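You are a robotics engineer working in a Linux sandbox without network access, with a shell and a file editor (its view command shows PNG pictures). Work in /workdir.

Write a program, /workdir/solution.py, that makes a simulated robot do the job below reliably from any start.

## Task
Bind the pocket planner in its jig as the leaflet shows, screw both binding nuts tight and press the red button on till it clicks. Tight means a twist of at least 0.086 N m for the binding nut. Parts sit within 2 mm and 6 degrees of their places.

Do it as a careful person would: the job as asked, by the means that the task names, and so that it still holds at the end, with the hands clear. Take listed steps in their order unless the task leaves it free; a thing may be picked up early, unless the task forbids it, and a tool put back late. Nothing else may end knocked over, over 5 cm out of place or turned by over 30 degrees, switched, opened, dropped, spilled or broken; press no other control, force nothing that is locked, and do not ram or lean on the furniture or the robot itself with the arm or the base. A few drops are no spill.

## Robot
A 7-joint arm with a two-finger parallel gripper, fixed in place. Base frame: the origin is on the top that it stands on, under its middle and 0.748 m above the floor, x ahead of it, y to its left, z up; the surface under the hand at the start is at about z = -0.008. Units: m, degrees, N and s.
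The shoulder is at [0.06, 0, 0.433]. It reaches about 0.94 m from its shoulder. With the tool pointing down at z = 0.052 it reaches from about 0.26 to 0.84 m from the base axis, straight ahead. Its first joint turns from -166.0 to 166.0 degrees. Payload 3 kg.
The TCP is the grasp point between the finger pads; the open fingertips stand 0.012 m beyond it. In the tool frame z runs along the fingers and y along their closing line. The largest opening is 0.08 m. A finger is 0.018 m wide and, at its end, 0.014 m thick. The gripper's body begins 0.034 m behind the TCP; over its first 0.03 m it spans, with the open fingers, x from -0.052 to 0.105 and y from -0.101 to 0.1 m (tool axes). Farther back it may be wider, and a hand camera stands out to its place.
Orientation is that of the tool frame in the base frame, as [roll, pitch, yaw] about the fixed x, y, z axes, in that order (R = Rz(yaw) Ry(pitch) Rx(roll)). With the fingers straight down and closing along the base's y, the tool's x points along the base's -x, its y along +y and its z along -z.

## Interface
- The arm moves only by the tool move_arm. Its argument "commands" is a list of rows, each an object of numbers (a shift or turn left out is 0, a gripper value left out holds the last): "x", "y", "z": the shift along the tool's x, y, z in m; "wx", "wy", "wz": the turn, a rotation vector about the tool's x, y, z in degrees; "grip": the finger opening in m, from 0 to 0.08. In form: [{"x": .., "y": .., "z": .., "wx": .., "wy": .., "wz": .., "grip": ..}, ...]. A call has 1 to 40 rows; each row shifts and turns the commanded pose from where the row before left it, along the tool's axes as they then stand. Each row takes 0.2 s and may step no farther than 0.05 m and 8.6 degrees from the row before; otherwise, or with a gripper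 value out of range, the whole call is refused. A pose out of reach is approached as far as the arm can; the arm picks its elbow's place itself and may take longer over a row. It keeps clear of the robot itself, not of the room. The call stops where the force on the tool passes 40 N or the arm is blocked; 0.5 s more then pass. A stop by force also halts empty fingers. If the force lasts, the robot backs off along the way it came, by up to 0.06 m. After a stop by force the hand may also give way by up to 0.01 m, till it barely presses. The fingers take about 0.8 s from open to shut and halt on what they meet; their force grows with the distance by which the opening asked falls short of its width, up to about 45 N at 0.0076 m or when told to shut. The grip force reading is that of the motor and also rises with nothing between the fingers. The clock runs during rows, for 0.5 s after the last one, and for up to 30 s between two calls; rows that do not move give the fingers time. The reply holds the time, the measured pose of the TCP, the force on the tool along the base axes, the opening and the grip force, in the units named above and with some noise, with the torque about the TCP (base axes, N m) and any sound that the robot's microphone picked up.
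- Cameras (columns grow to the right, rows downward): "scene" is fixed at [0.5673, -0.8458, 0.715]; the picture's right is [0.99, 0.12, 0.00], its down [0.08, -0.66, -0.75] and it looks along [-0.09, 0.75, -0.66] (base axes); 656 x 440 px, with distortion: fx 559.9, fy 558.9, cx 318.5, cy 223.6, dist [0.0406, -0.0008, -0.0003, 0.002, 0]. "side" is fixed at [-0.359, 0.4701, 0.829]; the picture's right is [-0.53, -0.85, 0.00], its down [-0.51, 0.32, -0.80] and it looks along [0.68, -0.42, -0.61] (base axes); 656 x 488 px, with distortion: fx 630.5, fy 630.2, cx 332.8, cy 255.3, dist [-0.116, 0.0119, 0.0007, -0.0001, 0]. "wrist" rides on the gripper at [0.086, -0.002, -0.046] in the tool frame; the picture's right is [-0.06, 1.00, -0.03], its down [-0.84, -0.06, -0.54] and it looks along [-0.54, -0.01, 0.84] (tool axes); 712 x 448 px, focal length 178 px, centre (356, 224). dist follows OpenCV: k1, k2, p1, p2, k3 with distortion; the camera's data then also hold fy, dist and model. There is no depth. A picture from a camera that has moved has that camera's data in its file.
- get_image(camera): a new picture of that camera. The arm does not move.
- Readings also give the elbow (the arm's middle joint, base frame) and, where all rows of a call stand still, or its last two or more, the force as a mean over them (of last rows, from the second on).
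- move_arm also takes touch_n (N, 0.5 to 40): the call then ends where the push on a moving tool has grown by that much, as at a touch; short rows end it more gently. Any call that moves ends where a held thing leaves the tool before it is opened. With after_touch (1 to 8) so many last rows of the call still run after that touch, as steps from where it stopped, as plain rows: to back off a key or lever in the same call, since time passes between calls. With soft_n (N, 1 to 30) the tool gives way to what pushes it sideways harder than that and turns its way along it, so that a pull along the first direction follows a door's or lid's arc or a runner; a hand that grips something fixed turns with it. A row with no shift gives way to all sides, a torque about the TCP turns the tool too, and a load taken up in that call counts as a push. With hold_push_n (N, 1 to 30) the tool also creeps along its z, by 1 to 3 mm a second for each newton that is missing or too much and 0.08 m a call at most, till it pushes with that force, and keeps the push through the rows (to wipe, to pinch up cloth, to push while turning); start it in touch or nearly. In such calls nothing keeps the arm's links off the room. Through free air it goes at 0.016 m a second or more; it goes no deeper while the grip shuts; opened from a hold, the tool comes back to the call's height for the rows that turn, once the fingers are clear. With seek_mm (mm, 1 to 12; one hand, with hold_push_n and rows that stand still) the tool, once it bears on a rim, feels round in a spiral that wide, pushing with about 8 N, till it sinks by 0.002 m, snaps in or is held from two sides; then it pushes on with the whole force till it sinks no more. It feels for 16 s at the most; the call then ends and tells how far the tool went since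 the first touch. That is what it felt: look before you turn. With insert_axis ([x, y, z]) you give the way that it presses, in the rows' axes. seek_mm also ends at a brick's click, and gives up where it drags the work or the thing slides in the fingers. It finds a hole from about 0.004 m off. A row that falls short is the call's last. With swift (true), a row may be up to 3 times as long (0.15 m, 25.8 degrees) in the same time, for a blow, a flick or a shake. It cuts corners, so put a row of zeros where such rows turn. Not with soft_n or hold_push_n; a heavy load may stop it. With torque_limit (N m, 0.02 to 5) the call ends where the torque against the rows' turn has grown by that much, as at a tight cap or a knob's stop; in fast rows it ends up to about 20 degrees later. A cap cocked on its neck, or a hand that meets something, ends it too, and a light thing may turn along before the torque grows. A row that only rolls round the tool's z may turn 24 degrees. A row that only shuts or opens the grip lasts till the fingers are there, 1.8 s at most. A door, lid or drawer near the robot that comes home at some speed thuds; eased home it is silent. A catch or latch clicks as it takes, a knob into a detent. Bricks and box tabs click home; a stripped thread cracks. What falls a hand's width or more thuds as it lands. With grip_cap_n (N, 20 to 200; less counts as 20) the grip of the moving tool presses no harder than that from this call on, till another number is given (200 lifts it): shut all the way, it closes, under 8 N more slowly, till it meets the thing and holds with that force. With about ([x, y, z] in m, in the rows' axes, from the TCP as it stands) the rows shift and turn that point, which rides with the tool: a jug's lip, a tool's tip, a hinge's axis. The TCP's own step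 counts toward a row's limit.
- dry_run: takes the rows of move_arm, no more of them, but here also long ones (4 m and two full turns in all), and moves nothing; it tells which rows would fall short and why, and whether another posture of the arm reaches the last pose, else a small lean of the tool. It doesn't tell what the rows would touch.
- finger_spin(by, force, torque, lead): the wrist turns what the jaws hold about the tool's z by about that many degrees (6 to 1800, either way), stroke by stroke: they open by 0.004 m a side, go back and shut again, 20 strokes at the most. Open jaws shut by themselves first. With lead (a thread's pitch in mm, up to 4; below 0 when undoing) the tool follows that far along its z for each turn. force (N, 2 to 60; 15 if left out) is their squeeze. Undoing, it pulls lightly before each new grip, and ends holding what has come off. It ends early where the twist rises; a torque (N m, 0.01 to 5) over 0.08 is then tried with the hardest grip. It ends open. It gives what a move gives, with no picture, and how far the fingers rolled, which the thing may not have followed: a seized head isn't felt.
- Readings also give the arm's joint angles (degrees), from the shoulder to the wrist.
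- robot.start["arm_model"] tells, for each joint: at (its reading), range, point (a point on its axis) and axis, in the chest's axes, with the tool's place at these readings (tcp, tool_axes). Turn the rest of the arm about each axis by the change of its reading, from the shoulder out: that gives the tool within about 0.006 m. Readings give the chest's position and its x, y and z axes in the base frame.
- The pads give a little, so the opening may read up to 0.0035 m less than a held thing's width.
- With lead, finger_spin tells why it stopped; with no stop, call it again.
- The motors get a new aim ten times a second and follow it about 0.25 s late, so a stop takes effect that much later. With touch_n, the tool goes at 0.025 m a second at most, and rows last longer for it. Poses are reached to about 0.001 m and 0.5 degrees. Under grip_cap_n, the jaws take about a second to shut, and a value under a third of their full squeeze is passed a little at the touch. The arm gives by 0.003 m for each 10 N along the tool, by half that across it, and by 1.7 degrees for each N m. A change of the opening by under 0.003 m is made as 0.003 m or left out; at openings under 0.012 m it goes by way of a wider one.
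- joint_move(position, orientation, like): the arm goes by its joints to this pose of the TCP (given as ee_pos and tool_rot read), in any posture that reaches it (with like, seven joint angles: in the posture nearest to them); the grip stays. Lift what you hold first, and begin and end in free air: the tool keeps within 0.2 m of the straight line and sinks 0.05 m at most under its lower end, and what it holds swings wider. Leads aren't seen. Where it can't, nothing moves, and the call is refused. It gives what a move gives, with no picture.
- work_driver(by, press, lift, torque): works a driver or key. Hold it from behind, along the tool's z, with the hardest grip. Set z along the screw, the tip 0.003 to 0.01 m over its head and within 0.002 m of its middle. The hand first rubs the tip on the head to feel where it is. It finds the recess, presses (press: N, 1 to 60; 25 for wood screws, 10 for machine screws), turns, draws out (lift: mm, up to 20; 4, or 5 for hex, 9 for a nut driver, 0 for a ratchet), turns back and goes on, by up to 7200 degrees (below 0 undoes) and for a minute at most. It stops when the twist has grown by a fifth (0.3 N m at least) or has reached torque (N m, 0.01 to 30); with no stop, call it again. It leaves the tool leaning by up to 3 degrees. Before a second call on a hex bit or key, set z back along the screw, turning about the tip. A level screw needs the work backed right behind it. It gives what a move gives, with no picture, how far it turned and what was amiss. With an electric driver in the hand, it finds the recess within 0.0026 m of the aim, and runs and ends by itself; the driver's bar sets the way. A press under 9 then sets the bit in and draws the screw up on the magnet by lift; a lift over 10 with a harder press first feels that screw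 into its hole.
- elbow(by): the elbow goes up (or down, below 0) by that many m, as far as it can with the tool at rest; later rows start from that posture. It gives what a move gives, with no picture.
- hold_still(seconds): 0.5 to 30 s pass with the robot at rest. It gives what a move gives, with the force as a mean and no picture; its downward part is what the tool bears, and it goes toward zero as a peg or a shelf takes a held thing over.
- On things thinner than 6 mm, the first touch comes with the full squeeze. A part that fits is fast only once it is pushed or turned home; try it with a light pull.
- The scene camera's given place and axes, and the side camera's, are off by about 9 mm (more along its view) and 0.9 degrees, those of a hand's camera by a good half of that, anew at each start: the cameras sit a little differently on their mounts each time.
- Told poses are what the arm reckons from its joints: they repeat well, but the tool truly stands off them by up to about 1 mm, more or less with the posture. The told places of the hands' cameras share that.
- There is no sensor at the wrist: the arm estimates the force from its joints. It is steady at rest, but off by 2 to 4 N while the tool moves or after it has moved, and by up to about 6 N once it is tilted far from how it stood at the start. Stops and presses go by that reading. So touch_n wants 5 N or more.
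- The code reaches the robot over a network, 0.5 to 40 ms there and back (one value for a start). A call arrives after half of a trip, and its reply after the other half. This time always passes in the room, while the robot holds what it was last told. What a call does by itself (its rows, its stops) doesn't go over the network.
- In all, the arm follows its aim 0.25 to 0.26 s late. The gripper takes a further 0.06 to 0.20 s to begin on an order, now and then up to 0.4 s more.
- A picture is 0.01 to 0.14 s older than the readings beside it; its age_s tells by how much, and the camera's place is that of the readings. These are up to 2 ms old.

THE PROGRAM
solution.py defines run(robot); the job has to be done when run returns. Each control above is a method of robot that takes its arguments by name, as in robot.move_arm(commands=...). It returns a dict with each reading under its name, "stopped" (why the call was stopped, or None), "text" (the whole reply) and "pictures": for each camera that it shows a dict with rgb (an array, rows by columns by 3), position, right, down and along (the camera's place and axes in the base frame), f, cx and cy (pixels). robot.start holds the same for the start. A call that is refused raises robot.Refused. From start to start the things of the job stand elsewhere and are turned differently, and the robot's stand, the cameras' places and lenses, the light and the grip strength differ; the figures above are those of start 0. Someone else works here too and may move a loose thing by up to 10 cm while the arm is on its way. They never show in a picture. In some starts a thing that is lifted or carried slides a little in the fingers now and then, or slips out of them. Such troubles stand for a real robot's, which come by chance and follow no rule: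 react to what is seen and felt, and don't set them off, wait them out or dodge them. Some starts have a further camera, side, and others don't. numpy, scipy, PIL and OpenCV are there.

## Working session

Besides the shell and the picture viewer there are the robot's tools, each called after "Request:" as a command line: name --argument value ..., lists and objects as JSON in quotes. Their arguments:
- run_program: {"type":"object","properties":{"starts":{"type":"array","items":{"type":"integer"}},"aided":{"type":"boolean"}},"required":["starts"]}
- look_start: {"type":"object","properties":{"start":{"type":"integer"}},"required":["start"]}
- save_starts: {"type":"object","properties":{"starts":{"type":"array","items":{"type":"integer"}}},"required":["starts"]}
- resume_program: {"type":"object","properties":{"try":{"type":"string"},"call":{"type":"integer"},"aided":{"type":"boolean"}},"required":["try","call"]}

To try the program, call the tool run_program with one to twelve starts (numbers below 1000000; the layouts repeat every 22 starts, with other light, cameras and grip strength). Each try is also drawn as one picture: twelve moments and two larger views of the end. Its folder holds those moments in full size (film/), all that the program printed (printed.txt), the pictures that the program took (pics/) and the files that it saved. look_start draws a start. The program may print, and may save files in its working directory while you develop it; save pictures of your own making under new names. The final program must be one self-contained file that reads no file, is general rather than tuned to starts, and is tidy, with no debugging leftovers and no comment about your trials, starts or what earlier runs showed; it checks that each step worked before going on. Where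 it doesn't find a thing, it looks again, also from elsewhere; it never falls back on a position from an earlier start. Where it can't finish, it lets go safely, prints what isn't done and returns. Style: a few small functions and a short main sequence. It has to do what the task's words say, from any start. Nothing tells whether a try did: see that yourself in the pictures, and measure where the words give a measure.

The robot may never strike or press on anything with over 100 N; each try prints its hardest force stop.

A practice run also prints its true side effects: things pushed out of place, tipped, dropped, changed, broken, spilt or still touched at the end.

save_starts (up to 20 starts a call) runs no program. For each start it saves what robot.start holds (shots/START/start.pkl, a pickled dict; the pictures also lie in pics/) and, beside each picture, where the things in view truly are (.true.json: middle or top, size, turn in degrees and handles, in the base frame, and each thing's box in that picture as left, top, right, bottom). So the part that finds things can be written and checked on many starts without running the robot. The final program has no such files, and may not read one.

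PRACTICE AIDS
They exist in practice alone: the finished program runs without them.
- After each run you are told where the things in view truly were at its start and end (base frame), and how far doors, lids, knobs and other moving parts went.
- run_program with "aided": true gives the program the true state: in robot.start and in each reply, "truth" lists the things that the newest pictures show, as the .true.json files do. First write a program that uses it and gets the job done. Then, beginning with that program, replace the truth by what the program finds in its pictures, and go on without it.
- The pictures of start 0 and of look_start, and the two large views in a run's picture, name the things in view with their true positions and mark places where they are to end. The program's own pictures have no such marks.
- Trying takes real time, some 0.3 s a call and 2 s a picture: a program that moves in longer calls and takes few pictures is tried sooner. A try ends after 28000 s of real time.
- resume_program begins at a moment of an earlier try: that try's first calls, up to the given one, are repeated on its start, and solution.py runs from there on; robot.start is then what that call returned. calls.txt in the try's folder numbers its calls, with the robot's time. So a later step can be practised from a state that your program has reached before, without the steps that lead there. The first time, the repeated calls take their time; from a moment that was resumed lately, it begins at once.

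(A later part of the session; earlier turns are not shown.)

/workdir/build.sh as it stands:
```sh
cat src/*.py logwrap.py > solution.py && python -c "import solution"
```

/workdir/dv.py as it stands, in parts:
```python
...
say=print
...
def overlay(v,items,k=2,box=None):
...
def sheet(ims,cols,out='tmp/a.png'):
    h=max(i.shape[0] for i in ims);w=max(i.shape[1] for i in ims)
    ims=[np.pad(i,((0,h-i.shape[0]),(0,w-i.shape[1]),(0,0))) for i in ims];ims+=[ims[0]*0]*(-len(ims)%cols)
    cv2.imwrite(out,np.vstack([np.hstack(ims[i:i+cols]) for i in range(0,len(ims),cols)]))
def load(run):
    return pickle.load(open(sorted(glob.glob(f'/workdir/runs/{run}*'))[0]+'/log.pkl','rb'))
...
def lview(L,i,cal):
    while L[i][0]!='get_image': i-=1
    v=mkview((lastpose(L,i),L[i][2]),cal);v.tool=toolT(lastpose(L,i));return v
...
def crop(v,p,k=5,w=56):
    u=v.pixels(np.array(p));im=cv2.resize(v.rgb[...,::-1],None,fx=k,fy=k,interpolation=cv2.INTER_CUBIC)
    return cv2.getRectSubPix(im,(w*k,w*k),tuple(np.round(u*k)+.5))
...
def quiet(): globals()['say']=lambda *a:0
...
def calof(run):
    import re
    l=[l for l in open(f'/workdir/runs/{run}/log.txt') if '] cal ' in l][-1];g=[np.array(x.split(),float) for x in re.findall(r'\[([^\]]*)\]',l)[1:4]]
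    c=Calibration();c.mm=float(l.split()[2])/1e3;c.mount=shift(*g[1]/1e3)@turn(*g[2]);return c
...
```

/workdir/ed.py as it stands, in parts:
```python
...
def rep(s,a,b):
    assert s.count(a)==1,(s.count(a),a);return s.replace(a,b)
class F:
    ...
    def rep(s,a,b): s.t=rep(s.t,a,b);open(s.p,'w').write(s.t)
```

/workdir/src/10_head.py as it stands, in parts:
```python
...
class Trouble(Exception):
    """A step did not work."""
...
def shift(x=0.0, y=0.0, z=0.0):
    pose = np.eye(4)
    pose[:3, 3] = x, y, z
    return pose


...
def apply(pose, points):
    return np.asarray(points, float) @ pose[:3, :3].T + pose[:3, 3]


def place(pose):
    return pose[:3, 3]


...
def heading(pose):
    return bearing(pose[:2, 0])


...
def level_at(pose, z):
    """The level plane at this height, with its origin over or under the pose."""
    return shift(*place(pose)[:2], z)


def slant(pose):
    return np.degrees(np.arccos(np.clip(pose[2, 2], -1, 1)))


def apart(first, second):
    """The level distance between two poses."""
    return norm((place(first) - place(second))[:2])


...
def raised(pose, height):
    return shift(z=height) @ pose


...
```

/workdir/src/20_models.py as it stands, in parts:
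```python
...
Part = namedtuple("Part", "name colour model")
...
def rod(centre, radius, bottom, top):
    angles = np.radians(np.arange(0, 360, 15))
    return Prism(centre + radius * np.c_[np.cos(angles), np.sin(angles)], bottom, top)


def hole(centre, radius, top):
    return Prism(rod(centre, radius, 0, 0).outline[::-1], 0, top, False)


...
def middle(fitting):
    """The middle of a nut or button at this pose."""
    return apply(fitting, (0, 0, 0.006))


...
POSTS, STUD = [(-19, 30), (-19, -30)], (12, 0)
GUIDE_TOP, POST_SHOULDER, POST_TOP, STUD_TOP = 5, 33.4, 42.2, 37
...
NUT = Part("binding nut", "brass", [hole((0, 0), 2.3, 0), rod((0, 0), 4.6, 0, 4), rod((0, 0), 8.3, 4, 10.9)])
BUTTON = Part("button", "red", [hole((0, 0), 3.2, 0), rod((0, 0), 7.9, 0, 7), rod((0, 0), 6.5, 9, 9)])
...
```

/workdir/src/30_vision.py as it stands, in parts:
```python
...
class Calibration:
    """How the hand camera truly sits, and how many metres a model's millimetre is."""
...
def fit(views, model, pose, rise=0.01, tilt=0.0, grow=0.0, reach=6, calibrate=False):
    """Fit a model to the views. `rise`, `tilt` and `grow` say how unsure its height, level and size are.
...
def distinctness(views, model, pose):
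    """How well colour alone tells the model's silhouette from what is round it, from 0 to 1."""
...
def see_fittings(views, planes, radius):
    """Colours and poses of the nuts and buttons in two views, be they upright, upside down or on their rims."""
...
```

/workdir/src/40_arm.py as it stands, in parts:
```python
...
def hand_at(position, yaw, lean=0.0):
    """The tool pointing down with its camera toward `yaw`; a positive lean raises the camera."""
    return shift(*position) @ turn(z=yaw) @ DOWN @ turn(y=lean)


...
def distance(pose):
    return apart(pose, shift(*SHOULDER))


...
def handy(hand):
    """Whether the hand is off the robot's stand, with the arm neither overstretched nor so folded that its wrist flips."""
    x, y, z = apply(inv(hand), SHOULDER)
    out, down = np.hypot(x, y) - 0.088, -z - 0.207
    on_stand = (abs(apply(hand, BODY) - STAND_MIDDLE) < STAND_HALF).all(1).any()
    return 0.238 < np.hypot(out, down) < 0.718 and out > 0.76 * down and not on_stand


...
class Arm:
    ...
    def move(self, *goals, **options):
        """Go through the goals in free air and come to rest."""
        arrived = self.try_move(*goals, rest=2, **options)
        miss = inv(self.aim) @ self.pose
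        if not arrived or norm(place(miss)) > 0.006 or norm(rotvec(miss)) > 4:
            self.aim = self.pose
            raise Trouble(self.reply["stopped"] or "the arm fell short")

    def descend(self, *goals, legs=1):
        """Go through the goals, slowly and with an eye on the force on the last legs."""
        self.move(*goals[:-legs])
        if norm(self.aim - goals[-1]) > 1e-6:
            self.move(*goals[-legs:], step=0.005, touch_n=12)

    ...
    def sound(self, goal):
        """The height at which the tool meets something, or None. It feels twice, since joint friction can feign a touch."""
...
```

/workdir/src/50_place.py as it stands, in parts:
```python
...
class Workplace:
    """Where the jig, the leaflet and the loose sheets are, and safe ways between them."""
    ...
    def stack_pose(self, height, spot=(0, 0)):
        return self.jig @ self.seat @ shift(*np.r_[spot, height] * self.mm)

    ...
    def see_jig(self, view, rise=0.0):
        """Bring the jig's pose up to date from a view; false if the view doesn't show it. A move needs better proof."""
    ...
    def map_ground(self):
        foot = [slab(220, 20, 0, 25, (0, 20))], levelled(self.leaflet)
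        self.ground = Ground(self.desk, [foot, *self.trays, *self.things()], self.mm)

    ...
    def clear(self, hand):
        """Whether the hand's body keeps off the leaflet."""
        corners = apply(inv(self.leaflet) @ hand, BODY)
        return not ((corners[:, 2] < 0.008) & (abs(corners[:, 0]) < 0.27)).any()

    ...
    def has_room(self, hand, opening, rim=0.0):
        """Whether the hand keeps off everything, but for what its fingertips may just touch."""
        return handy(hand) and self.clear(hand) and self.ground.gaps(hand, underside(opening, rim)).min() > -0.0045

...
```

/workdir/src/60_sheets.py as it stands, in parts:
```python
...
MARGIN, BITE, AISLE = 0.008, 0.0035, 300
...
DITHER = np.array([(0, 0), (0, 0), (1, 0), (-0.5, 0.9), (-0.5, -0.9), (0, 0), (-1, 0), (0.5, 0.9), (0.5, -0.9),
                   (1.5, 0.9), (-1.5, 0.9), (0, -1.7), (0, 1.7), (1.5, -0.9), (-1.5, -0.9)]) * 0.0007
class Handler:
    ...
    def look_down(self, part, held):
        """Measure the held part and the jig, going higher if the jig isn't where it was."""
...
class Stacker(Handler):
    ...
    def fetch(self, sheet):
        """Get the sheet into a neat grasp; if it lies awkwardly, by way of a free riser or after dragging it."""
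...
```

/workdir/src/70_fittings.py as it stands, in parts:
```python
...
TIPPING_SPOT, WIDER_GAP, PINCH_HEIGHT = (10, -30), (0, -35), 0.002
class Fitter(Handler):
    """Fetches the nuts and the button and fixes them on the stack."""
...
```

```bash
cd /workdir && export PYTHONPATH=$PYTHONPATH:.:tmp && cat ed.py | head -20; cat > tmp/e.py <<'E'
from ed import F
f=F('70')
f.rep('''TIPPING_SPOT, WIDER_GAP, PINCH_HEIGHT = (10, -30), (0, -35), 0.002''','''TIPPING_SPOT, GAUGING_SPOT, WIDER_GAP, PINCH_HEIGHT = (10, -30), (19, -30), (0, -35), 0.002''')
f.rep('''    def goals(self, held, spot):''','''    def over(self, hand, held, height, spot):
        """The tool's pose shifted so that the held fitting is at this height over a spot of the stack."""
        return shift(*place(self.work.stack_pose(height, spot)) - place(hand @ held)) @ hand

    def goals(self, held, spot):''')
f.rep('''            hands = [hand_at((0, 0, 0), yaw, tip) for yaw in yaws]
            return [shift(*place(work.stack_pose(POST_TOP + 4, spot)) - place(hand @ held)) @ hand for hand in hands]
''','''            hands = [self.over(hand_at((0, 0, 0), yaw, tip), held, work.stack, GAUGING_SPOT) for yaw in yaws]
            return [self.over(hand, held, POST_TOP + 4, spot) for hand in hands if work.has_room(hand, self.opening - MARGIN)]
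''')
f.rep('''        """Measure whether the fitting has slid in the fingers; gives how it sits now."""''','''        """Measure whether the fitting has slid sideways in the fingers; gives how it sits now."""''')
f.rep('''abs(slide) > 0.0015 else held
''','''abs(slide) > 0.0025 else held

    def gauge(self, held):
        """Stand the held fitting on the cover to feel how far it hangs out of the fingers; gives how it sits now."""
        arm, start = self.arm, self.arm.aim
        stood = self.over(start, held, self.work.stack, GAUGING_SPOT)
        above = raised(stood, start[2, 3] - stood[2, 3])
        arm.descend(above, raised(stood, 0.007))
        height = arm.sound(raised(stood, -0.005))
        arm.move(above, start)
        if height is None:
            raise Trouble("the cover is not to be felt")
        say('    gauge', (height - stood[2, 3]) * 1e3)
        return inv(stood) @ raised(stood, stood[2, 3] - height) @ held
''')
f.rep('''            before, held = work.jig, self.look_down(part, held)
            goal = work.jig @ inv(before) @ goal
            if slant(pose) < 45:
                return goal, held
''','''            on_jig = inv(work.jig) @ goal
            self.look_down(part, held)
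            goal = work.jig @ on_jig
            if slant(pose) < 45:
                return goal, held
''')
f.rep('''        goal, held = self.fetch(part, spot)
        for dither in 3 * DITHER[1:5]:
            goal = shift(*dither) @ shift(*place(work.stack_pose(top + 3, spot)) - place(goal @ held)) @ goal
''','''        goal, held = self.fetch(part, spot)
        held = self.gauge(raised(goal, 0.015), held)
        for dither in 3 * DITHER[1:5]:
            held = self.look_down(part, held)
            goal = shift(*dither) @ self.over(goal, held, top + 3, spot)
''')
f.rep('''            arm.move(raised(goal, 0.008), step=0.005)
            held = self.look_down(part, held)
''','''            arm.move(raised(goal, 0.008), step=0.005)
''')
f.rep('''    def gauge(self, held):''','''    def gauge(self, start, held):''')
f.rep('''        arm, start = self.arm, self.arm.aim
        stood = self.over(start, held, self.work.stack, GAUGING_SPOT)
''','''        arm, stood = self.arm, self.over(start, held, self.work.stack, GAUGING_SPOT)
''')
E
python3 tmp/e.py; grep -n "gauge" src/70*; cat > tmp/k3.py <<'E'
from dv import *
for r in sorted(glob.glob('runs/04[237]*/log.txt')):
    ls=[l for l in open(r) if 'STATE' in l]
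    if not ls: continue
    st=eval(ls[0].split('STATE ')[1].split(' @')[0])
    class A: calibration=Calibration()
    w=Workplace(A);w.jig,w.leaflet,w.seat,A.calibration.mount=map(np.array,st[:4]);A.calibration.mm=st[4];w.stack=st[5];w.fitted=list(POSTS);w.map_ground()
    F=Fitter(w);o=''
    for lean in (-20,-7,0,10,25):
        h=hand_at((0,0,0),heading(w.jig)-90,lean);held=inv(h)@shift(z=-.014)
        o+=' '+''.join('.x'[not v] for v in [w.has_room(F.over(h,held,w.stack,GAUGING_SPOT),.017)]+[handy(F.over(h,held,46,s)) and w.clear(F.over(h,held,46,s)) for s in (*POSTS,STUD)])
    print(r[5:17],round(distance(w.jig),3),w.stack,o)
E
python3 tmp/k3.py
```

```text
def cut(s,a,b,new):
    i=s.index(a);j=s.index(b,i) if b else len(s);return s[:i]+new+s[j:]
def rep(s,a,b):
    assert s.count(a)==1,(s.count(a),a);return s.replace(a,b)
class F:
    def __init__(s,n):
        import glob;s.p=glob.glob(f'/workdir/src/{n}*')[0];s.t=open(s.p).read()
    def cut(s,a,b,new): s.t=cut(s.t,a,b,new);open(s.p,'w').write(s.t)
    def rep(s,a,b): s.t=rep(s.t,a,b);open(s.p,'w').write(s.t)
119:    def gauge(self, start, held):
128:        say('    gauge', (height - stood[2, 3]) * 1e3)
164:        held = self.gauge(raised(goal, 0.015), held)
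042_start144 0.515 33.5  .... .... .... .... ....
042_start146 0.502 33.5  .... .... .... .... ....
042_start147 0.477 33.5  .... .... .... .... ....
042_start148 0.477 33.5  .... .... .... .... ....
042_start149 0.481 33.5  .... .... .... .... ....
042_start150 0.482 33.5  .... .... .... .... ....
042_start151 0.501 33.5  .... .... .... .... ....
042_start152 0.416 33.5  .... .... .... .... ....
042_start153 0.419 33.5  .... .... .... .... ....
042_start156 0.411 33.5  .... .... .... .... ....
042_start160 0.408 33.5  .... .... .... .... ....
043_start145 0.522 33.5  .... .... .... .... ....
043_start161 0.478 33.5  .... .... .... .... ....
043_start162 0.385 33.5  ..x. .... .... .... ....
043_start163 0.488 33.5  .... .... .... .... ....
043_start164 0.518 33.5  .... .... .... .... ....
043_start165 0.384 33.5  .... .... .... .... ....
043_start167 0.522 33.5  .... .... .... .... ....
043_start176 0.491 33.5  .... .... .... .... ....
043_start177 0.48 33.5  .... .... .... .... ....
043_start179 0.476 33.5  .... .... .... .... ....
043_start180 0.555 33.5  .... .... .... .... ....
043_start181 0.513 33.5  .... .... .... .... ....
047_start182 0.409 33.5  .... .... .... .... ....
047_start183 0.477 33.5  .... .... .... .... ....
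047_start184 0.385 33.5  ..x. .... .... .... ....
047_start185 0.49 33.5  .... .... .... .... ....
047_start186 0.517 33.5  .... .... .... .... ....
047_start187 0.384 33.5  .... .... .... .... ....
047_start188 0.516 33.5  .... .... .... .... ....
047_start189 0.522 33.5  .... .... .... .... ....
047_start190 0.501 33.5  .... .... .... .... ....
047_start191 0.477 33.5  .... .... .... .... ....
047_start192 0.477 33.5  .... .... .... .... ....
047_start193 0.495 33.5  .... .... .... .... ....
```

```bash
cd /workdir && sh build.sh && python3 lint.py
```

```text
unused truth_now
no attr Handler see_held 1281
```

Request:
run_program --starts '[183,123]'

```text
start 183: the program ran to its end; ended at 1311 s after 639 calls; force stops 0; side effects: none; picture: runs/048_start183/film.png
truly, at the start (base frame, m): binding jig middle [0.533, -0.07, 0.011], turned -56.0 degrees; back cover middle [0.317, -0.105, 0.026], turned 166.0 degrees; page block middle [0.673, -0.405, 0.012], turned -55.0 degrees; pink divider middle [0.649, -0.199, 0.011], turned 123.0 degrees; page block middle [0.369, 0.102, 0.012], turned -54.0 degrees; purple divider middle [0.609, -0.35, 0.011], turned -40.0 degrees; page block middle [0.44, 0.049, 0.012], turned 140.0 degrees; green divider middle [0.552, -0.291, 0.011], turned -39.0 degrees; page block middle [0.225, 0.055, 0.012], turned 140.0 degrees; yellow divider middle [0.706, -0.247, 0.011], turned 130.0 degrees; page block middle [0.289, 0.006, 0.012], turned 134.0 degrees; orange divider middle [0.767, -0.309, 0.011], turned 157.0 degrees; front cover middle [0.306, 0.154, 0.014], turned -47.0 degrees; binding nut middle [0.389, -0.138, 0.009], turned -22.0 degrees; binding nut middle [0.449, -0.187, 0.009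], turned -131.0 degrees; cover button middle [0.403, -0.175, 0.008], turned 134.0 degrees
truly, at the end (base frame, m): binding jig middle [0.533, -0.07, 0.011], turned -56.0 degrees; back cover middle [0.533, -0.069, 0.043], turned -56.0 degrees; page block middle [0.533, -0.069, 0.038], turned -56.0 degrees; pink divider middle [0.529, -0.072, 0.03], turned -56.0 degrees; page block middle [0.533, -0.069, 0.033], turned -56.0 degrees; purple divider middle [0.53, -0.071, 0.035], turned -56.0 degrees; page block middle [0.533, -0.069, 0.027], turned -56.0 degrees; green divider middle [0.53, -0.071, 0.041], turned -56.0 degrees; page block middle [0.532, -0.069, 0.049], turned -56.0 degrees; yellow divider middle [0.529, -0.071, 0.046], turned -56.0 degrees; page block middle [0.533, -0.069, 0.044], turned -56.0 degrees; orange divider middle [0.53, -0.071, 0.052], turned -56.0 degrees; front cover middle [0.532, -0.069, 0.055], turned -56.0 degrees; binding nut middle [0.547, -0.037, 0.061], turned 89.0 degrees; binding nut middle [0.498, -0.07, 0.061], turned -35.0 degrees; cover button middle [0.539, -0.079, 0.06], turned 118.0 degrees
orange divider: it slipped out of the fingers
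The planner is bound.

start 123: the program ran to its end; ended at 1433 s after 745 calls; force stops 0; side effects: none; picture: runs/048_start123/film.png
truly, at the start (base frame, m): binding jig middle [0.523, 0.24, 0.006], turned -4.0 degrees; back cover middle [0.363, 0.123, 0.026], turned -178.0 degrees; page block middle [0.823, 0.101, 0.008], turned -166.0 degrees; pink divider middle [0.744, 0.235, 0.007], turned 165.0 degrees; page block middle [0.261, 0.304, 0.008], turned -4.0 degrees; purple divider middle [0.651, 0.1, 0.007], turned -2.0 degrees; page block middle [0.35, 0.298, 0.008], turned 173.0 degrees; green divider middle [0.652, 0.228, 0.007], turned -172.0 degrees; page block middle [0.172, 0.173, 0.008], turned -10.0 degrees; yellow divider middle [0.827, 0.233, 0.007], turned -2.0 degrees; page block middle [0.26, 0.171, 0.008], turned 178.0 degrees; orange divider middle [0.734, 0.094, 0.007], turned -169.0 degrees; front cover middle [0.175, 0.307, 0.009], turned -178.0 degrees; binding nut middle [0.445, 0.083, 0.004], turned 105.0 degrees; binding nut middle [0.512, 0.084, 0.004], turned 175.0 degrees; cover button middle [0.555, 0.098, 0.003], turned 119.0 degrees
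truly, at the end (base frame, m): binding jig middle [0.523, 0.24, 0.006], turned -4.0 degrees; back cover middle [0.523, 0.241, 0.037], turned -4.0 degrees; page block middle [0.522, 0.24, 0.033], turned -4.0 degrees; pink divider middle [0.523, 0.237, 0.025], turned -4.0 degrees; page block middle [0.523, 0.24, 0.027], turned -4.0 degrees; purple divider middle [0.522, 0.236, 0.03], turned -4.0 degrees; page block middle [0.523, 0.241, 0.022], turned -4.0 degrees; green divider middle [0.523, 0.236, 0.035], turned -4.0 degrees; page block middle [0.523, 0.24, 0.043], turned -4.0 degrees; yellow divider middle [0.522, 0.236, 0.041], turned -4.0 degrees; page block middle [0.523, 0.24, 0.038], turned -4.0 degrees; orange divider middle [0.523, 0.236, 0.046], turned -4.0 degrees; front cover middle [0.523, 0.24, 0.05], turned -4.0 degrees; binding nut middle [0.503, 0.213, 0.055], turned 104.0 degrees; binding nut middle [0.507, 0.27, 0.055], turned -9.0 degrees; cover button middle [0.535, 0.239, 0.054], turned 118.0 degrees
purple divider: it slipped out of the fingers
front cover: it slipped out of the fingers
The planner is bound.
```

```bash
cd /workdir && cat > mt.sh <<'E'
#!/bin/sh
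# mt.sh RUNGLOB: mounting digest
for r in runs/$1*; do echo -n "${r#runs/}"; awk '/STATE/{s=1} s&&/== /{printf "\n  %s",$NF~/@/?$(NF-1):$3" "$4} s&&/ floor /{printf " fl %.1f",$4} s&&/ gauge /{printf " g %.1f",$3} s&&/ mount /{printf " m %.1f",$3} s&&/TROUBLE/{printf " [%s]",$0} s&&/ held /{l=$0;gsub(/[][]/," ",l);split(l,a," ");printf " h %.1f",a[6]-a[3]} END{print ""}' $r/log.txt; done
E
chmod +x mt.sh; ./mt.sh 048; cat logwrap.py | head -60
```

```text
048_start123
  binding nut fl 0.8 h 0.7 g -1.1 h 2.8 m 2.8
  binding nut fl 0.1 h -2.4 g -0.4 h 0.3 m 3.4
  button @38.8m fl -1.2 h 0.1 g 0.0 h -0.1 m 1.9
048_start183
  binding nut fl 0.5 h -1.1 g -0.7 h 1.8 m -0.5 m 2.7
  binding nut fl 0.7 h 0.9 g 0.1 h 0.3 m 3.4
  button @40.5m fl -0.9 h 0.3 g 0.1 h -0.3 m 2.3


# ---- development logging (not part of the final program)
import pickle as _pk, traceback as _tb, time as _tm
_T0, _CAP = [0], 100 * 60
class _Abort(Exception): pass
np.set_printoptions(suppress=True, linewidth=200, precision=2)
_LOG, _TXT = [], []
def say(*a):
    if a[0] in ('==', 'TROUBLE', 'GIVEUP', '  drag', 'END'): a += ('@%.1fm cpu %.1fm' % ((_tm.time() - _T0[0]) / 60, _tm.process_time() / 60),)
    _TXT.append('[%d] ' % len(_LOG) + ' '.join('%.4g' % x if isinstance(x, float) else str(x) for x in a))
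class _Spy:
    def __init__(s, r):
        s.r, s.start, s.Refused = r, r.start, r.Refused
        _LOG.append(('start', {}, r.start))
    def __getattr__(s, n):
        def f(**k):
            if _tm.time() - _T0[0] > _CAP or _tm.process_time() > _CAP or len(_LOG) > 3000: raise _Abort('time cap')
            o = getattr(s.r, n)(**k); _LOG.append((n, k, o))
            if o.get('stopped'): say('   STOP', n, o['stopped'][:150], o.get('ft_force'))
            if o.get('heard'): say('   SOUND', o['heard'])
            return o
        return f
def truth_now(name, near=(0, 0, 0)):
    for n, k, o in reversed(_LOG):
        c = [t for t in o.get('truth') or [] if t['name'] == name]
        if c: return min(c, key=lambda t: norm(np.array(t['centre']) - near))
_run = run
def run(robot):
    _LOG.clear(); _TXT.clear(); _T0[0] = _tm.time()
    try: _run(_Spy(robot))
    except Exception: say(_tb.format_exc()); print(_tb.format_exc()[-300:])
    say('END')
    open('log.txt', 'w').write('\n'.join(_TXT) + '\n'); _pk.dump(_LOG, open('log.pkl', 'wb'))
def err(a, b):
    d = inv(b) @ a; return np.r_[place(d) * 1e3, rotvec(d)]
```

```bash
cd /workdir && export PYTHONPATH=$PYTHONPATH:.:tmp && cat > tmp/k4.py <<'E'
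from dv import *
import re
ims=[]
for run in ('048_start123','048_start183'):
    L=load(run);c=calof(run);ls=open(f'runs/{run}/log.txt').read().split('STATE')[1].split('\n')
    for l in [l for l in ls if ' held ' in l][1:4:2]:
        g=re.findall(r'\[([^\]]*)\]',l);v=lview(L,int(g[0])-1,c);a=np.array(g[1].split(),float)/1e3
        p=shift(*apply(v.tool,a));f=fit([v],NUT.model,p,rise=.0003);print(l)
        ims+=[overlay(v,[(NUT.model,p)],7,(330,330)),overlay(v,[(NUT.model,f.pose)],7,(330,330))]
sheet(ims,4)
E
python3 tmp/k4.py
```

```text
[596]     held [-0.12 -0.02 13.24] [ 2.67 -0.07 13.2 ] 0.3333 0.8434
[659]     held [ 0.31 -0.03 13.84] [ 0.58 -0.84 13.82] 0.5 0.8149
[491]     held [-5.86  0.02 13.44] [-4.03  0.46 13.27] 0.4815 0.8449
[559]     held [-4.03 -0.01 14.34] [-3.75  0.53 14.32] 0.5806 0.6874
```

View /workdir/tmp/a.png

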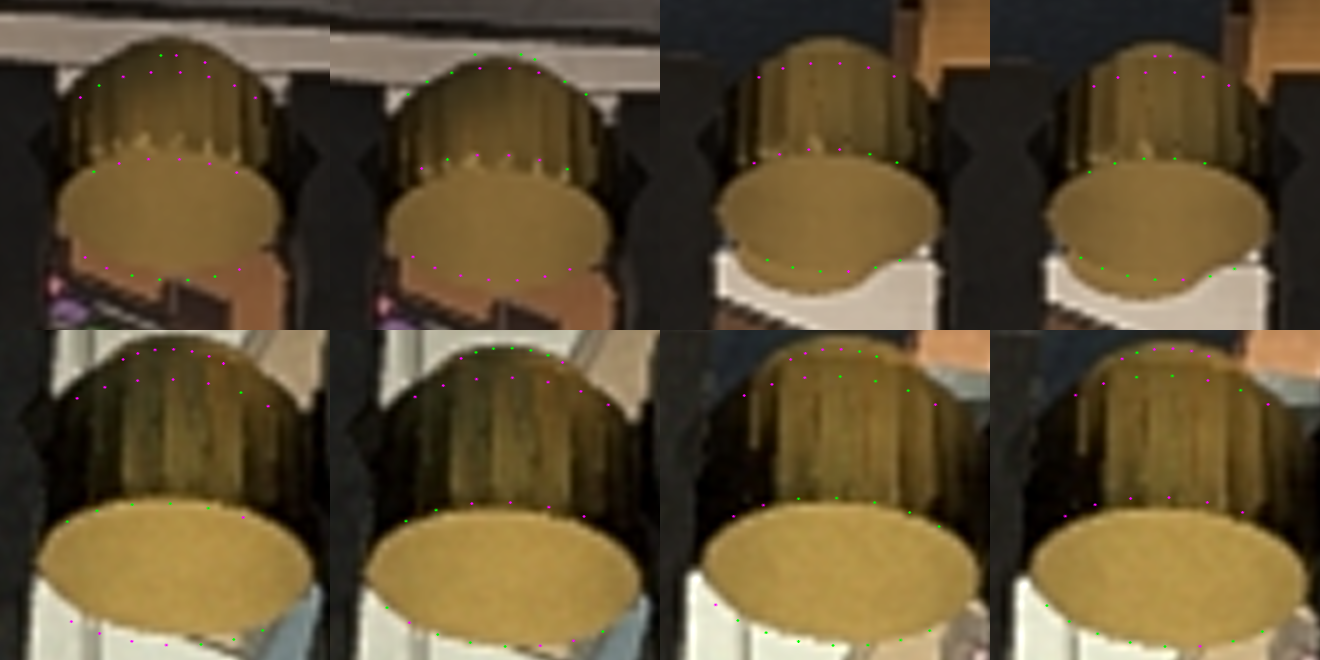

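```bash
cd /workdir && export PYTHONPATH=$PYTHONPATH:.:tmp && cat > tmp/k5.py <<'E'
from dv import *
import re
D=[];S=[]
for r in sorted(glob.glob('runs/04[2378]*/log.pkl')):
    run=r.split('/')[1];t=open(f'runs/{run}/log.txt').read()
    if 'STATE' not in t: continue
    L=load(run);c=calof(run);ls=t.split('STATE')[1].split('\n');part=None
    for i,l in enumerate(ls):
        if '== ' in l: part='nut' if 'nut' in l else 'button'
        g=re.findall(r'\[([^\]]*)\]',l)
        if ' held ' in l and any(' goal ' in k or ' gauge ' in k for k in ls[i-1:i]):
            m=[]
            for k in ls[i+1:i+24]:
                if ' held ' in k or 'sits' in k or 'found' in k: break
                if ' mount ' in k: m.append(float(k.split()[2]))
            if m:
                v=lview(L,int(g[0])-1,c);D.append((run,part,v,shift(*apply(v.tool,np.array(g[1].split(),float)/1e3)),m))
        if '  found ' in l:
            k=[j for j in range(int(g[0])) if L[j][0]=='get_image'][-2:]
            S.append((run,int(g[0]),part,[lview(L,j,c) for j in k],np.array(g[1].split(),float)/1e3,float(l.split(']')[-1].split()[0]),float(l.split(']')[-1].split()[1])))
    for d in D: d[2].light=None
    for s in S:
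        for v in s[3]: v.light=None
pickle.dump((D,S),open('tmp/held.pkl','wb'));print(len(D),len(S))
ims=[crop(v,s[4],6,36) for s in S if s[2]=='nut' and s[5]>45 for v in s[3]][:18];sheet(ims,6)
E
python3 tmp/k5.py; grep -h -A12 '"binding nut"' shots/0/pics/*wrist*.true.json shots/0/pics/*scene*.true.json 2>/dev/null | tr -d ' \n' | cut -c1-300
```

```text
114 139
{"time_s":0.0,"things":[{"name":"bindingjig","centre":[0.551,-0.026,0.008],"size":[0.117,0.157,0.032],"yaw":133.0,"tilt":0,"foot_top_z":[-0.008,0.024],"box":[355,151,447,239]},{"name":"backcover","centre":[0.308,-0.072,0.025],"size":[0.055,0.098,0.041],"yaw":53.0,"tilt":13,"foot_top_z":[-0.002,0.052
```

View /workdir/tmp/a.png

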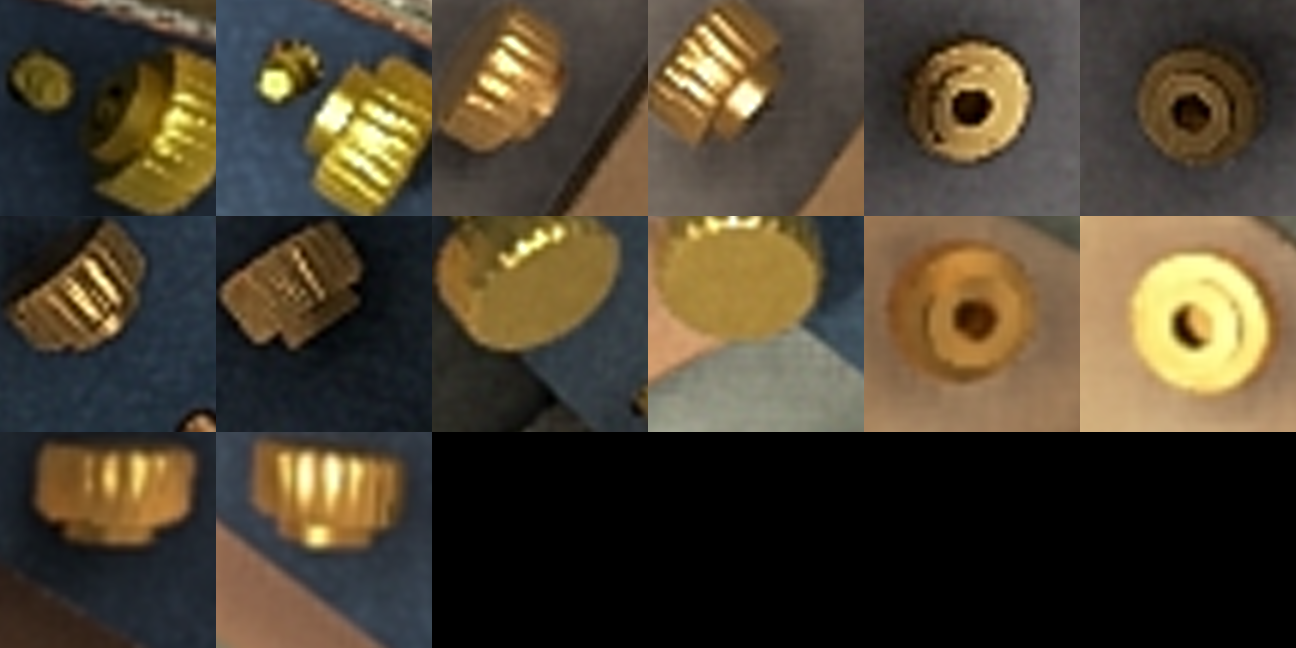

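```bash
cd /workdir && export PYTHONPATH=$PYTHONPATH:.:tmp && python3 - <<'E'
import json,glob
for f in glob.glob('shots/[0-3]/pics/*scene*.true.json'):
    print([(t['name'],t['size']) for t in json.load(open(f))['things'] if 'nut' in t['name'] or 'button' in t['name']])
E
cat > tmp/k6.py <<'E'
from dv import *
D,S=pickle.load(open('tmp/held.pkl','rb'))
def lit(v): v.light=cv2.GaussianBlur((v.rgb.astype(np.float32)/255)**2.2,(0,0),.6);return v
N=[(lit(d[2]),d[3],d[4]) for d in D if d[1]=='nut' and d[4][-1]>2];del S
print(len(N))
for b,t,r in [(4,10.9,8.3)]+list(product((2,2.5,3),(10.9,11.4),(8.0,8.3,8.6))):
    M=[hole((0,0),2.3,0),rod((0,0),4.8,0,b),rod((0,0),r,b,t)]
    F=[fit([v],M,p,rise=.0003) for v,p,m in N]
    s=np.array([(inv(v.tool)@f.pose-inv(v.tool)@p)[:2,3]*1e3 for f,(v,p,m) in zip(F,N)])
    print(b,t,r,np.percentile([f.whole for f in F],(5,50)),np.median(s,0),s.std(0))
E
python3 tmp/k6.py
```

```text
[('binding nut', [0.018, 0.018, 0.011]), ('binding nut', [0.018, 0.018, 0.011]), ('cover button', [0.016, 0.016, 0.009])]
[('binding nut', [0.019, 0.019, 0.012]), ('binding nut', [0.019, 0.019, 0.012]), ('cover button', [0.017, 0.017, 0.01])]
[('binding nut', [0.018, 0.018, 0.011]), ('binding nut', [0.018, 0.018, 0.011]), ('cover button', [0.016, 0.016, 0.009])]
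[('binding nut', [0.019, 0.019, 0.011]), ('binding nut', [0.019, 0.019, 0.011]), ('cover button', [0.016, 0.016, 0.009])]
68
4 10.9 8.3 [0.4  0.55] [-0.303  0.021] [0.961 0.43 ]
2 10.9 8.0 [0.612 0.81 ] [-0.757  0.047] [0.736 0.234]
2 10.9 8.3 [0.547 0.8  ] [-0.97  -0.017] [0.75 0.4 ]
2 10.9 8.6 [0.5 0.7] [-1.063 -0.105] [0.811 0.759]
2 11.4 8.0 [0.55  0.762] [-0.13   0.039] [0.781 0.324]
2 11.4 8.3 [0.55  0.727] [-0.361  0.016] [0.837 0.583]
2 11.4 8.6 [0.41 0.65] [-0.475  0.057] [0.906 0.924]
2.5 10.9 8.0 [0.5  0.75] [-0.381  0.05 ] [0.685 0.35 ]
2.5 10.9 8.3 [0.518 0.75 ] [-0.775 -0.001] [0.706 0.306]
2.5 10.9 8.6 [0.516 0.7  ] [-0.798 -0.019] [0.824 0.601]
2.5 11.4 8.0 [0.6  0.85] [-0.022  0.063] [0.779 0.25 ]
2.5 11.4 8.3 [0.533 0.786] [-0.14   0.027] [0.839 0.492]
2.5 11.4 8.6 [0.45 0.7 ] [-0.217 -0.213] [0.915 0.819]
3 10.9 8.0 [0.45 0.65] [-0.437  0.023] [0.851 0.381]
3 10.9 8.3 [0.5 0.7] [-0.422  0.04 ] [0.836 0.365]
3 10.9 8.6 [0.418 0.65 ] [-0.427  0.019] [0.781 0.54 ]
3 11.4 8.0 [0.5   0.762] [0.158 0.083] [0.724 0.249]
3 11.4 8.3 [0.518 0.75 ] [ 0.055 -0.006] [0.784 0.386]
3 11.4 8.6 [0.45 0.65] [ 0.023 -0.232] [0.907 0.78 ]
```

```bash
cd /workdir && export PYTHONPATH=$PYTHONPATH:.:tmp && ls runs | sed 's/_.*//' | uniq -c | tr '\n' ' '; ls runs/*/log.pkl | sed 's/_.*//' | uniq -c | tr '\n' ' '; cat > tmp/k7.py <<'E'
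from dv import *
import dv,re
quiet()
NEW=Part("binding nut","brass",[hole((0,0),2.3,0),rod((0,0),4.8,0,2.5),rod((0,0),8.15,2.5,11.3)]);OLD=NUT
R=[]
for r in sorted(glob.glob('runs/0[34]*/log.pkl'))[int(sys.argv[1])::2]:
    run=r.split('/')[1];t=open(f'runs/{run}/log.txt').read()
    if '  found ' not in t or '] cal ' not in t or run<'035': continue
    L=None;part=None;n=0
    for l in t.split('\n'):
        if '== ' in l: part='nut' if 'nut' in l else 'button'
        g=re.findall(r'\[([^\]]*)\]',l)
        if '  found ' in l and part=='nut':
            rest=l.split(']')[-1].split()
            if len(rest)<2: continue
            sl,h=map(float,rest[:2]);n+=1
            if sl<45 and 4<h<10 and (n>1 or run<'042'): continue
            L=L or load(run);c=calof(run)
            V=[lview(L,j,c) for j in [j for j in range(int(g[0])) if L[j][0]=='get_image'][-2:]];p=np.array(g[1].split(),float)/1e3;desk=p[2]-h/1e3;o=[]
            for M in OLD,NEW:
                dv.NUT=M;seen=see_fittings(V,[level_at(shift(*p),desk+z*c.mm) for z in (7,15,25,68)],.14)
                q=[q for col,q in seen if col=='brass' and apart(q,shift(*p))<.02]
                o.append((len(seen),round(slant(q[0])),round((q[0][2,3]-desk)*1e3,1),round(float(distinctness(V,M.model,q[0])),2),round(float(fit(V,M.model,q[0],reach=1.5).whole),2)) if q else (len(seen),))
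            print(run[:3],run[9:],g[0],*[' '.join(map(str,x))+' |' for x in o],flush=True)
E
(timeout 560 python3 tmp/k7.py 0 > tmp/o0 & timeout 560 python3 tmp/k7.py 1 > tmp/o1; wait); cat tmp/o0 tmp/o1 | wc -l;  cat tmp/o0 tmp/o1 | sort | awk '$5!=0 || $11!=0 || $4!=$10 || $13<0.8'; cat tmp/o0 tmp/o1 | awk '$5==0&&$11==0{n++;a+=$12-$6;b+=$7;c+=$13;d+=$8;e+=$14}END{print n,a/n,b/n,c/n,d/n,e/n}'
```

```text
      1 003       1 004       8 005       1 006       1 007       1 008       1 009       2 010       4 011       3 012       1 013       1 014       3 015       1 016       1 017       1 018       1 019      10 020       1 021       1 022       1 023       1 024      10 025       1 026       2 027       1 028      10 029       1 030       8 031       1 032       2 034       4 035      12 036      12 037      12 038      12 039       4 040       3 041      12 042      12 043       1 044       1 045       1 046      12 047       2 048       1 runs/003       1 runs/004       8 runs/005       1 runs/006       1 runs/007       1 runs/008       1 runs/009       2 runs/010       4 runs/011       3 runs/012       1 runs/013       1 runs/014       3 runs/015       1 runs/016       1 runs/017       1 runs/018       1 runs/019      10 runs/020       1 runs/021       1 runs/022       1 runs/023       1 runs/024      10 runs/025       1 runs/026       2 runs/027       1 runs/028      10 runs/029       1 runs/030       8 runs/031       1 runs/032       2 runs/034       4 runs/035      12 runs/036      12 runs/037      12 runs/038      12 runs/039       4 runs/040       3 runs/041      12 runs/042      12 runs/043       1 runs/044       1 runs/045       1 runs/046      12 runs/047       2 runs/048 103
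035 20 863 3 180 30.9 0.86 0.72 | 3 180 30.4 0.86 0.77 |
037 89 1548 3 180 32.6 0.83 0.82 | 3 180 32.4 0.82 0.85 |
037 89 1593 3 90 72.8 0.88 0.63 | 3 90 72.2 0.87 0.51 |
037 97 1468 3 90 9.5 0.91 0.11 | 3 90 8.5 0.89 0.27 |
039 123 1025 3 180 10.7 0.9 0.76 | 3 180 10.4 0.9 0.81 |
039 123 1100 3 180 11.3 0.9 0.72 | 3 180 10.7 0.9 0.76 |
039 123 1182 3 180 11.0 0.89 0.7 | 3 180 10.7 0.9 0.74 |
039 123 1259 3 180 10.7 0.89 0.71 | 3 180 10.1 0.88 0.69 |
039 123 1331 4 180 10.4 0.9 0.78 | 4 180 9.8 0.9 0.77 |
039 124 2775 4 0 1.2 0.87 0.94 | 3 0 -0.2 0.87 0.94 |
039 127 882 2 90 10.0 0.87 0.69 | 2 90 7.3 0.86 0.68 |
039 127 912 3 90 69.3 0.91 0.52 | 3 90 69.8 0.9 0.49 |
039 134 821 3 0 63.7 0.76 0.9 | 3 0 63.9 0.7 0.89 |
039 134 913 2 180 17.6 0.81 0.45 | 2 180 16.5 0.8 0.45 |
039 134 946 2 180 16.8 0.85 0.47 | 2 180 16.3 0.84 0.48 |
042 144 888 4 90 72.0 0.89 0.51 | 4 90 72.4 0.87 0.53 |
042 151 534 2 90 8.4 0.9 0.54 | 2 90 7.8 0.87 0.52 |
042 152 677 2 180 12.1 0.9 0.67 | 1 180 12.0 0.91 0.74 |
042 152 706 2 90 71.0 0.91 0.65 | 2 90 70.2 0.91 0.6 |
047 182 457 3 0 9.7 0.78 0.88 | 3 0 10.0 0.77 0.92 |
047 183 646 1 90 77.7 0.84 0.39 | 1 90 77.1 0.85 0.33 |
047 190 665 2 180 19.2 0.89 0.73 | 2 180 19.2 0.87 0.75 |
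047 190 693 3 90 64.8 0.9 0.55 | 3 90 64.7 0.89 0.43 |
047 193 478 4 0 6.2 0.89 1.0 | 3 0 6.2 0.89 0.98 |
83 0.00120482 0.897108 0.886747 0.954578 0.939036
```

```bash
cd /workdir && export PYTHONPATH=$PYTHONPATH:.:tmp && grep -h proud runs/04[2378]*/log.txt | awk '$3<1.5{print $3}' | sort -n | awk '{a[NR]=$1}END{print a[1],a[int(NR*.1)],a[int(NR/2)],a[int(NR*.9)],a[NR]}'; cat > tmp/k8.py <<'E'
from dv import *
import re
NEW=[hole((0,0),2.3,0),rod((0,0),4.8,0,2.5),rod((0,0),8.15,2.5,11.3)]
R=[]
for r in sorted(glob.glob('runs/04[2378]*/log.pkl')):
    run=r.split('/')[1];t=open(f'runs/{run}/log.txt').read()
    if 'STATE' not in t or run=='047_start183': continue
    L=load(run);ls=t.split('STATE ')[1].split('\n');st=eval(ls[0])
    class A: calibration=Calibration()
    w=Workplace(A);w.jig,w.leaflet,w.seat,A.calibration.mount=map(np.array,st[:4]);A.calibration.mm=st[4];w.stack=st[5];k=0
    for l in ls:
        if '] st ' in l: k+=1
        if ' sits ' in l and k<2:
            quiet();v=lview(L,int(l[1:l.index(']')])-1,A.calibration);w.see_jig(v);o=[]
            for M in NUT.model,NEW:
                f=fit([v],M,w.stack_pose(w.stack+3,POSTS[k]),rise=.003);o+=[distinctness([v],M,f.pose),apart(f.pose,w.stack_pose(0,POSTS[k]))*1e3,f.whole]
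            R.append(o)
R=np.array(R);y=(R[:,0]>.7)&(R[:,1]<3)
for s in y,~y: print(s.sum());print(np.percentile(R[s],(0,5,50,95,100),axis=0).T)
E
python3 tmp/k8.py
```

```text
-0.1155 -0.002699 0.2516 0.5998 0.8034
72
[[0.74  0.783 0.906 0.946 0.953]
 [0.042 0.225 0.786 1.554 1.975]
 [0.677 0.738 0.969 1.    1.   ]
 [0.717 0.75  0.888 0.945 0.952]
 [0.066 0.244 0.638 1.358 1.598]
 [0.645 0.711 0.971 1.    1.   ]]
77
[[0.054 0.124 0.339 0.523 0.547]
 [0.257 0.671 2.971 4.491 6.045]
 [0.167 0.232 0.355 0.458 0.484]
 [0.057 0.13  0.345 0.499 0.519]
 [0.61  1.091 3.193 4.724 5.536]
 [0.167 0.21  0.342 0.467 0.5  ]]
```

```bash
cd /workdir && export PYTHONPATH=$PYTHONPATH:.:tmp && grep -h ' sits ' runs/03[6-9]*/log.txt runs/04[2378]*/log.txt | awk '{s=$NF+$(NF-1); k=int(s*10)/10; if($NF>0.7)p[k]++; else n[k]++}END{for(k=0.2;k<2;k+=0.1){j=int(k*10+.5)/10;print j,n[j]+0,p[j]+0}}' | tr '\n' ';'; grep -H ' sits ' runs/03[6-9]*/log.txt runs/04[2378]*/log.txt | awk '{s=$NF+$(NF-1)} s>1.05&&s<1.35' | sed -E 's/ +/ /g'
```

```text
0.2 4 0;0.3 9 0;0.4 33 0;0.5 63 0;0.6 63 0;0.7 47 0;0.8 35 0;0.9 10 0;1 1 0;1.1 0 0;1.2 0 0;1.3 0 0;1.4 0 2;1.5 0 14;1.6 0 31;1.7 0 52;1.8 0 31;1.9 0 66;
```

```bash
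cd /workdir && export PYTHONPATH=$PYTHONPATH:.:tmp && cat > tmp/e.py <<'E'
from ed import F
F('20').rep('rod((0, 0), 4.6, 0, 4), rod((0, 0), 8.3, 4, 10.9)','rod((0, 0), 4.8, 0, 2.5), rod((0, 0), 8.15, 2.5, 11.3)')
f=F('70')
f.rep('work.stack + gap + 2.5','work.stack + gap + 3')
f.rep('''        return distinctness([view], part.model, found.pose) > 0.7 and apart(found.pose, work.stack_pose(0, spot)) < 0.003''','''        plain = found.whole + distinctness([view], part.model, found.pose) > 1.25
        return plain and apart(found.pose, work.stack_pose(0, spot)) < 0.003''')
E
python3 tmp/e.py; cat > tmp/k6.py <<'E'
from dv import *
D,S=pickle.load(open('tmp/held.pkl','rb'));del S
def lit(v): v.light=cv2.GaussianBlur((v.rgb.astype(np.float32)/255)**2.2,(0,0),.6);return v
im=np.full((440,1600,3),255,np.uint8)
for v in range(-4,7): cv2.line(im,(0,280-40*v),(1600,280-40*v),(220,)*3 if v else (0,0,0))
R=[]
for n,(run,part,v,p,m) in enumerate(D):
    M=(NUT if part=='nut' else BUTTON).model;lit(v)
    def plain(f): return f.whole+distinctness([v],M,f.pose)
    f=max((fit([v],M,raised(p,-d),rise=0,reach=4) for d in (0,.002,.004,.006)),key=plain)
    eye=place(v.pose);a,b=middle(f.pose)-eye,middle(p)-eye;d1=(b[2]-a[2]*norm(b[:2])/norm(a[:2]))*1e3
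    d2=max(np.arange(-2,7,.25),key=lambda d:distinctness([v],M,raised(p,-d/1e3)))
    for j,d in enumerate((0,d1,d2)):
        x=530*j+int(n*2)+(260 if part!='nut' else 0)+10
        for s in m: cv2.circle(im,(x,int(280-40*(s+d))),2,(0,0,255) if part!='nut' else (0,130,160),-1)
    R.append((d1,d2,plain(f)))
    if abs(d1)>1.2 or abs(d2)>1.2 or plain(f)<1.3: print(run,part,round(d1,1),d2,round(plain(f),2),m)
    v.light=None
print(np.percentile(R,(0,5,50,95),axis=0));cv2.imwrite('tmp/a.png',im)
E
python3 tmp/k6.py
```

```text
042_start144 nut 1.5 2.0 1.7 [-1.149, 1.738]
042_start146 button 2.0 3.0 1.46 [-1.765, -0.6827, -0.3457]
042_start146 button -0.3 1.25 1.55 [2.46]
042_start147 nut -1.3 -1.0 1.77 [-0.6696, 3.367]
042_start147 button 0.4 0.75 1.26 [1.858]
042_start148 nut -1.4 -1.5 1.64 [0.7793, 1.505]
042_start149 button 0.5 1.25 1.55 [1.763]
042_start150 nut -0.8 -1.5 1.64 [-0.1217, 4.317]
042_start152 nut -0.7 -1.5 1.64 [4.439]
042_start156 button 2.1 2.25 1.66 [-2.489, -0.4466, 0.8962]
043_start161 button 0.3 1.5 1.36 [1.906]
043_start163 nut -0.3 -1.25 1.6 [2.537]
043_start165 nut -0.3 -1.0 1.24 [3.358]
043_start167 nut 1.6 0.5 1.36 [-1.186, 1.017, 1.443]
043_start180 nut 0.7 1.25 1.6 [4.373]
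043_start180 button 0.1 1.25 1.37 [1.708]
043_start181 nut 0.2 -1.75 1.55 [4.241]
047_start182 nut 0.0 -1.75 1.48 [3.322]
047_start183 nut 3.4 3.25 1.69 [-0.1404, 0.1745, 0.06947]
047_start183 nut 0.8 0.5 0.91 [0.6945, 1.11, 1.527]
047_start185 button 0.7 1.5 1.56 [1.526]
047_start186 button 0.1 1.25 1.41 [1.965]
047_start187 button 2.7 3.25 1.7 [-2.343, -2.317, -2.153]
047_start188 nut -0.8 -1.25 1.6 [1.366]
047_start191 nut -0.6 -1.5 1.53 [-0.1472, 3.895]
047_start192 button 0.1 0.75 1.29 [1.696]
047_start193 nut -0.1 -0.75 1.25 [4.468]
048_start123 button -0.0 1.5 1.28 [1.917]
048_start183 button -0.0 1.25 1.3 [2.254]
[[-1.386 -1.75   0.913]
 [-0.914 -1.337  1.3  ]
 [-0.101  0.25   1.556]
 [ 1.205  1.5    1.73 ]]
```

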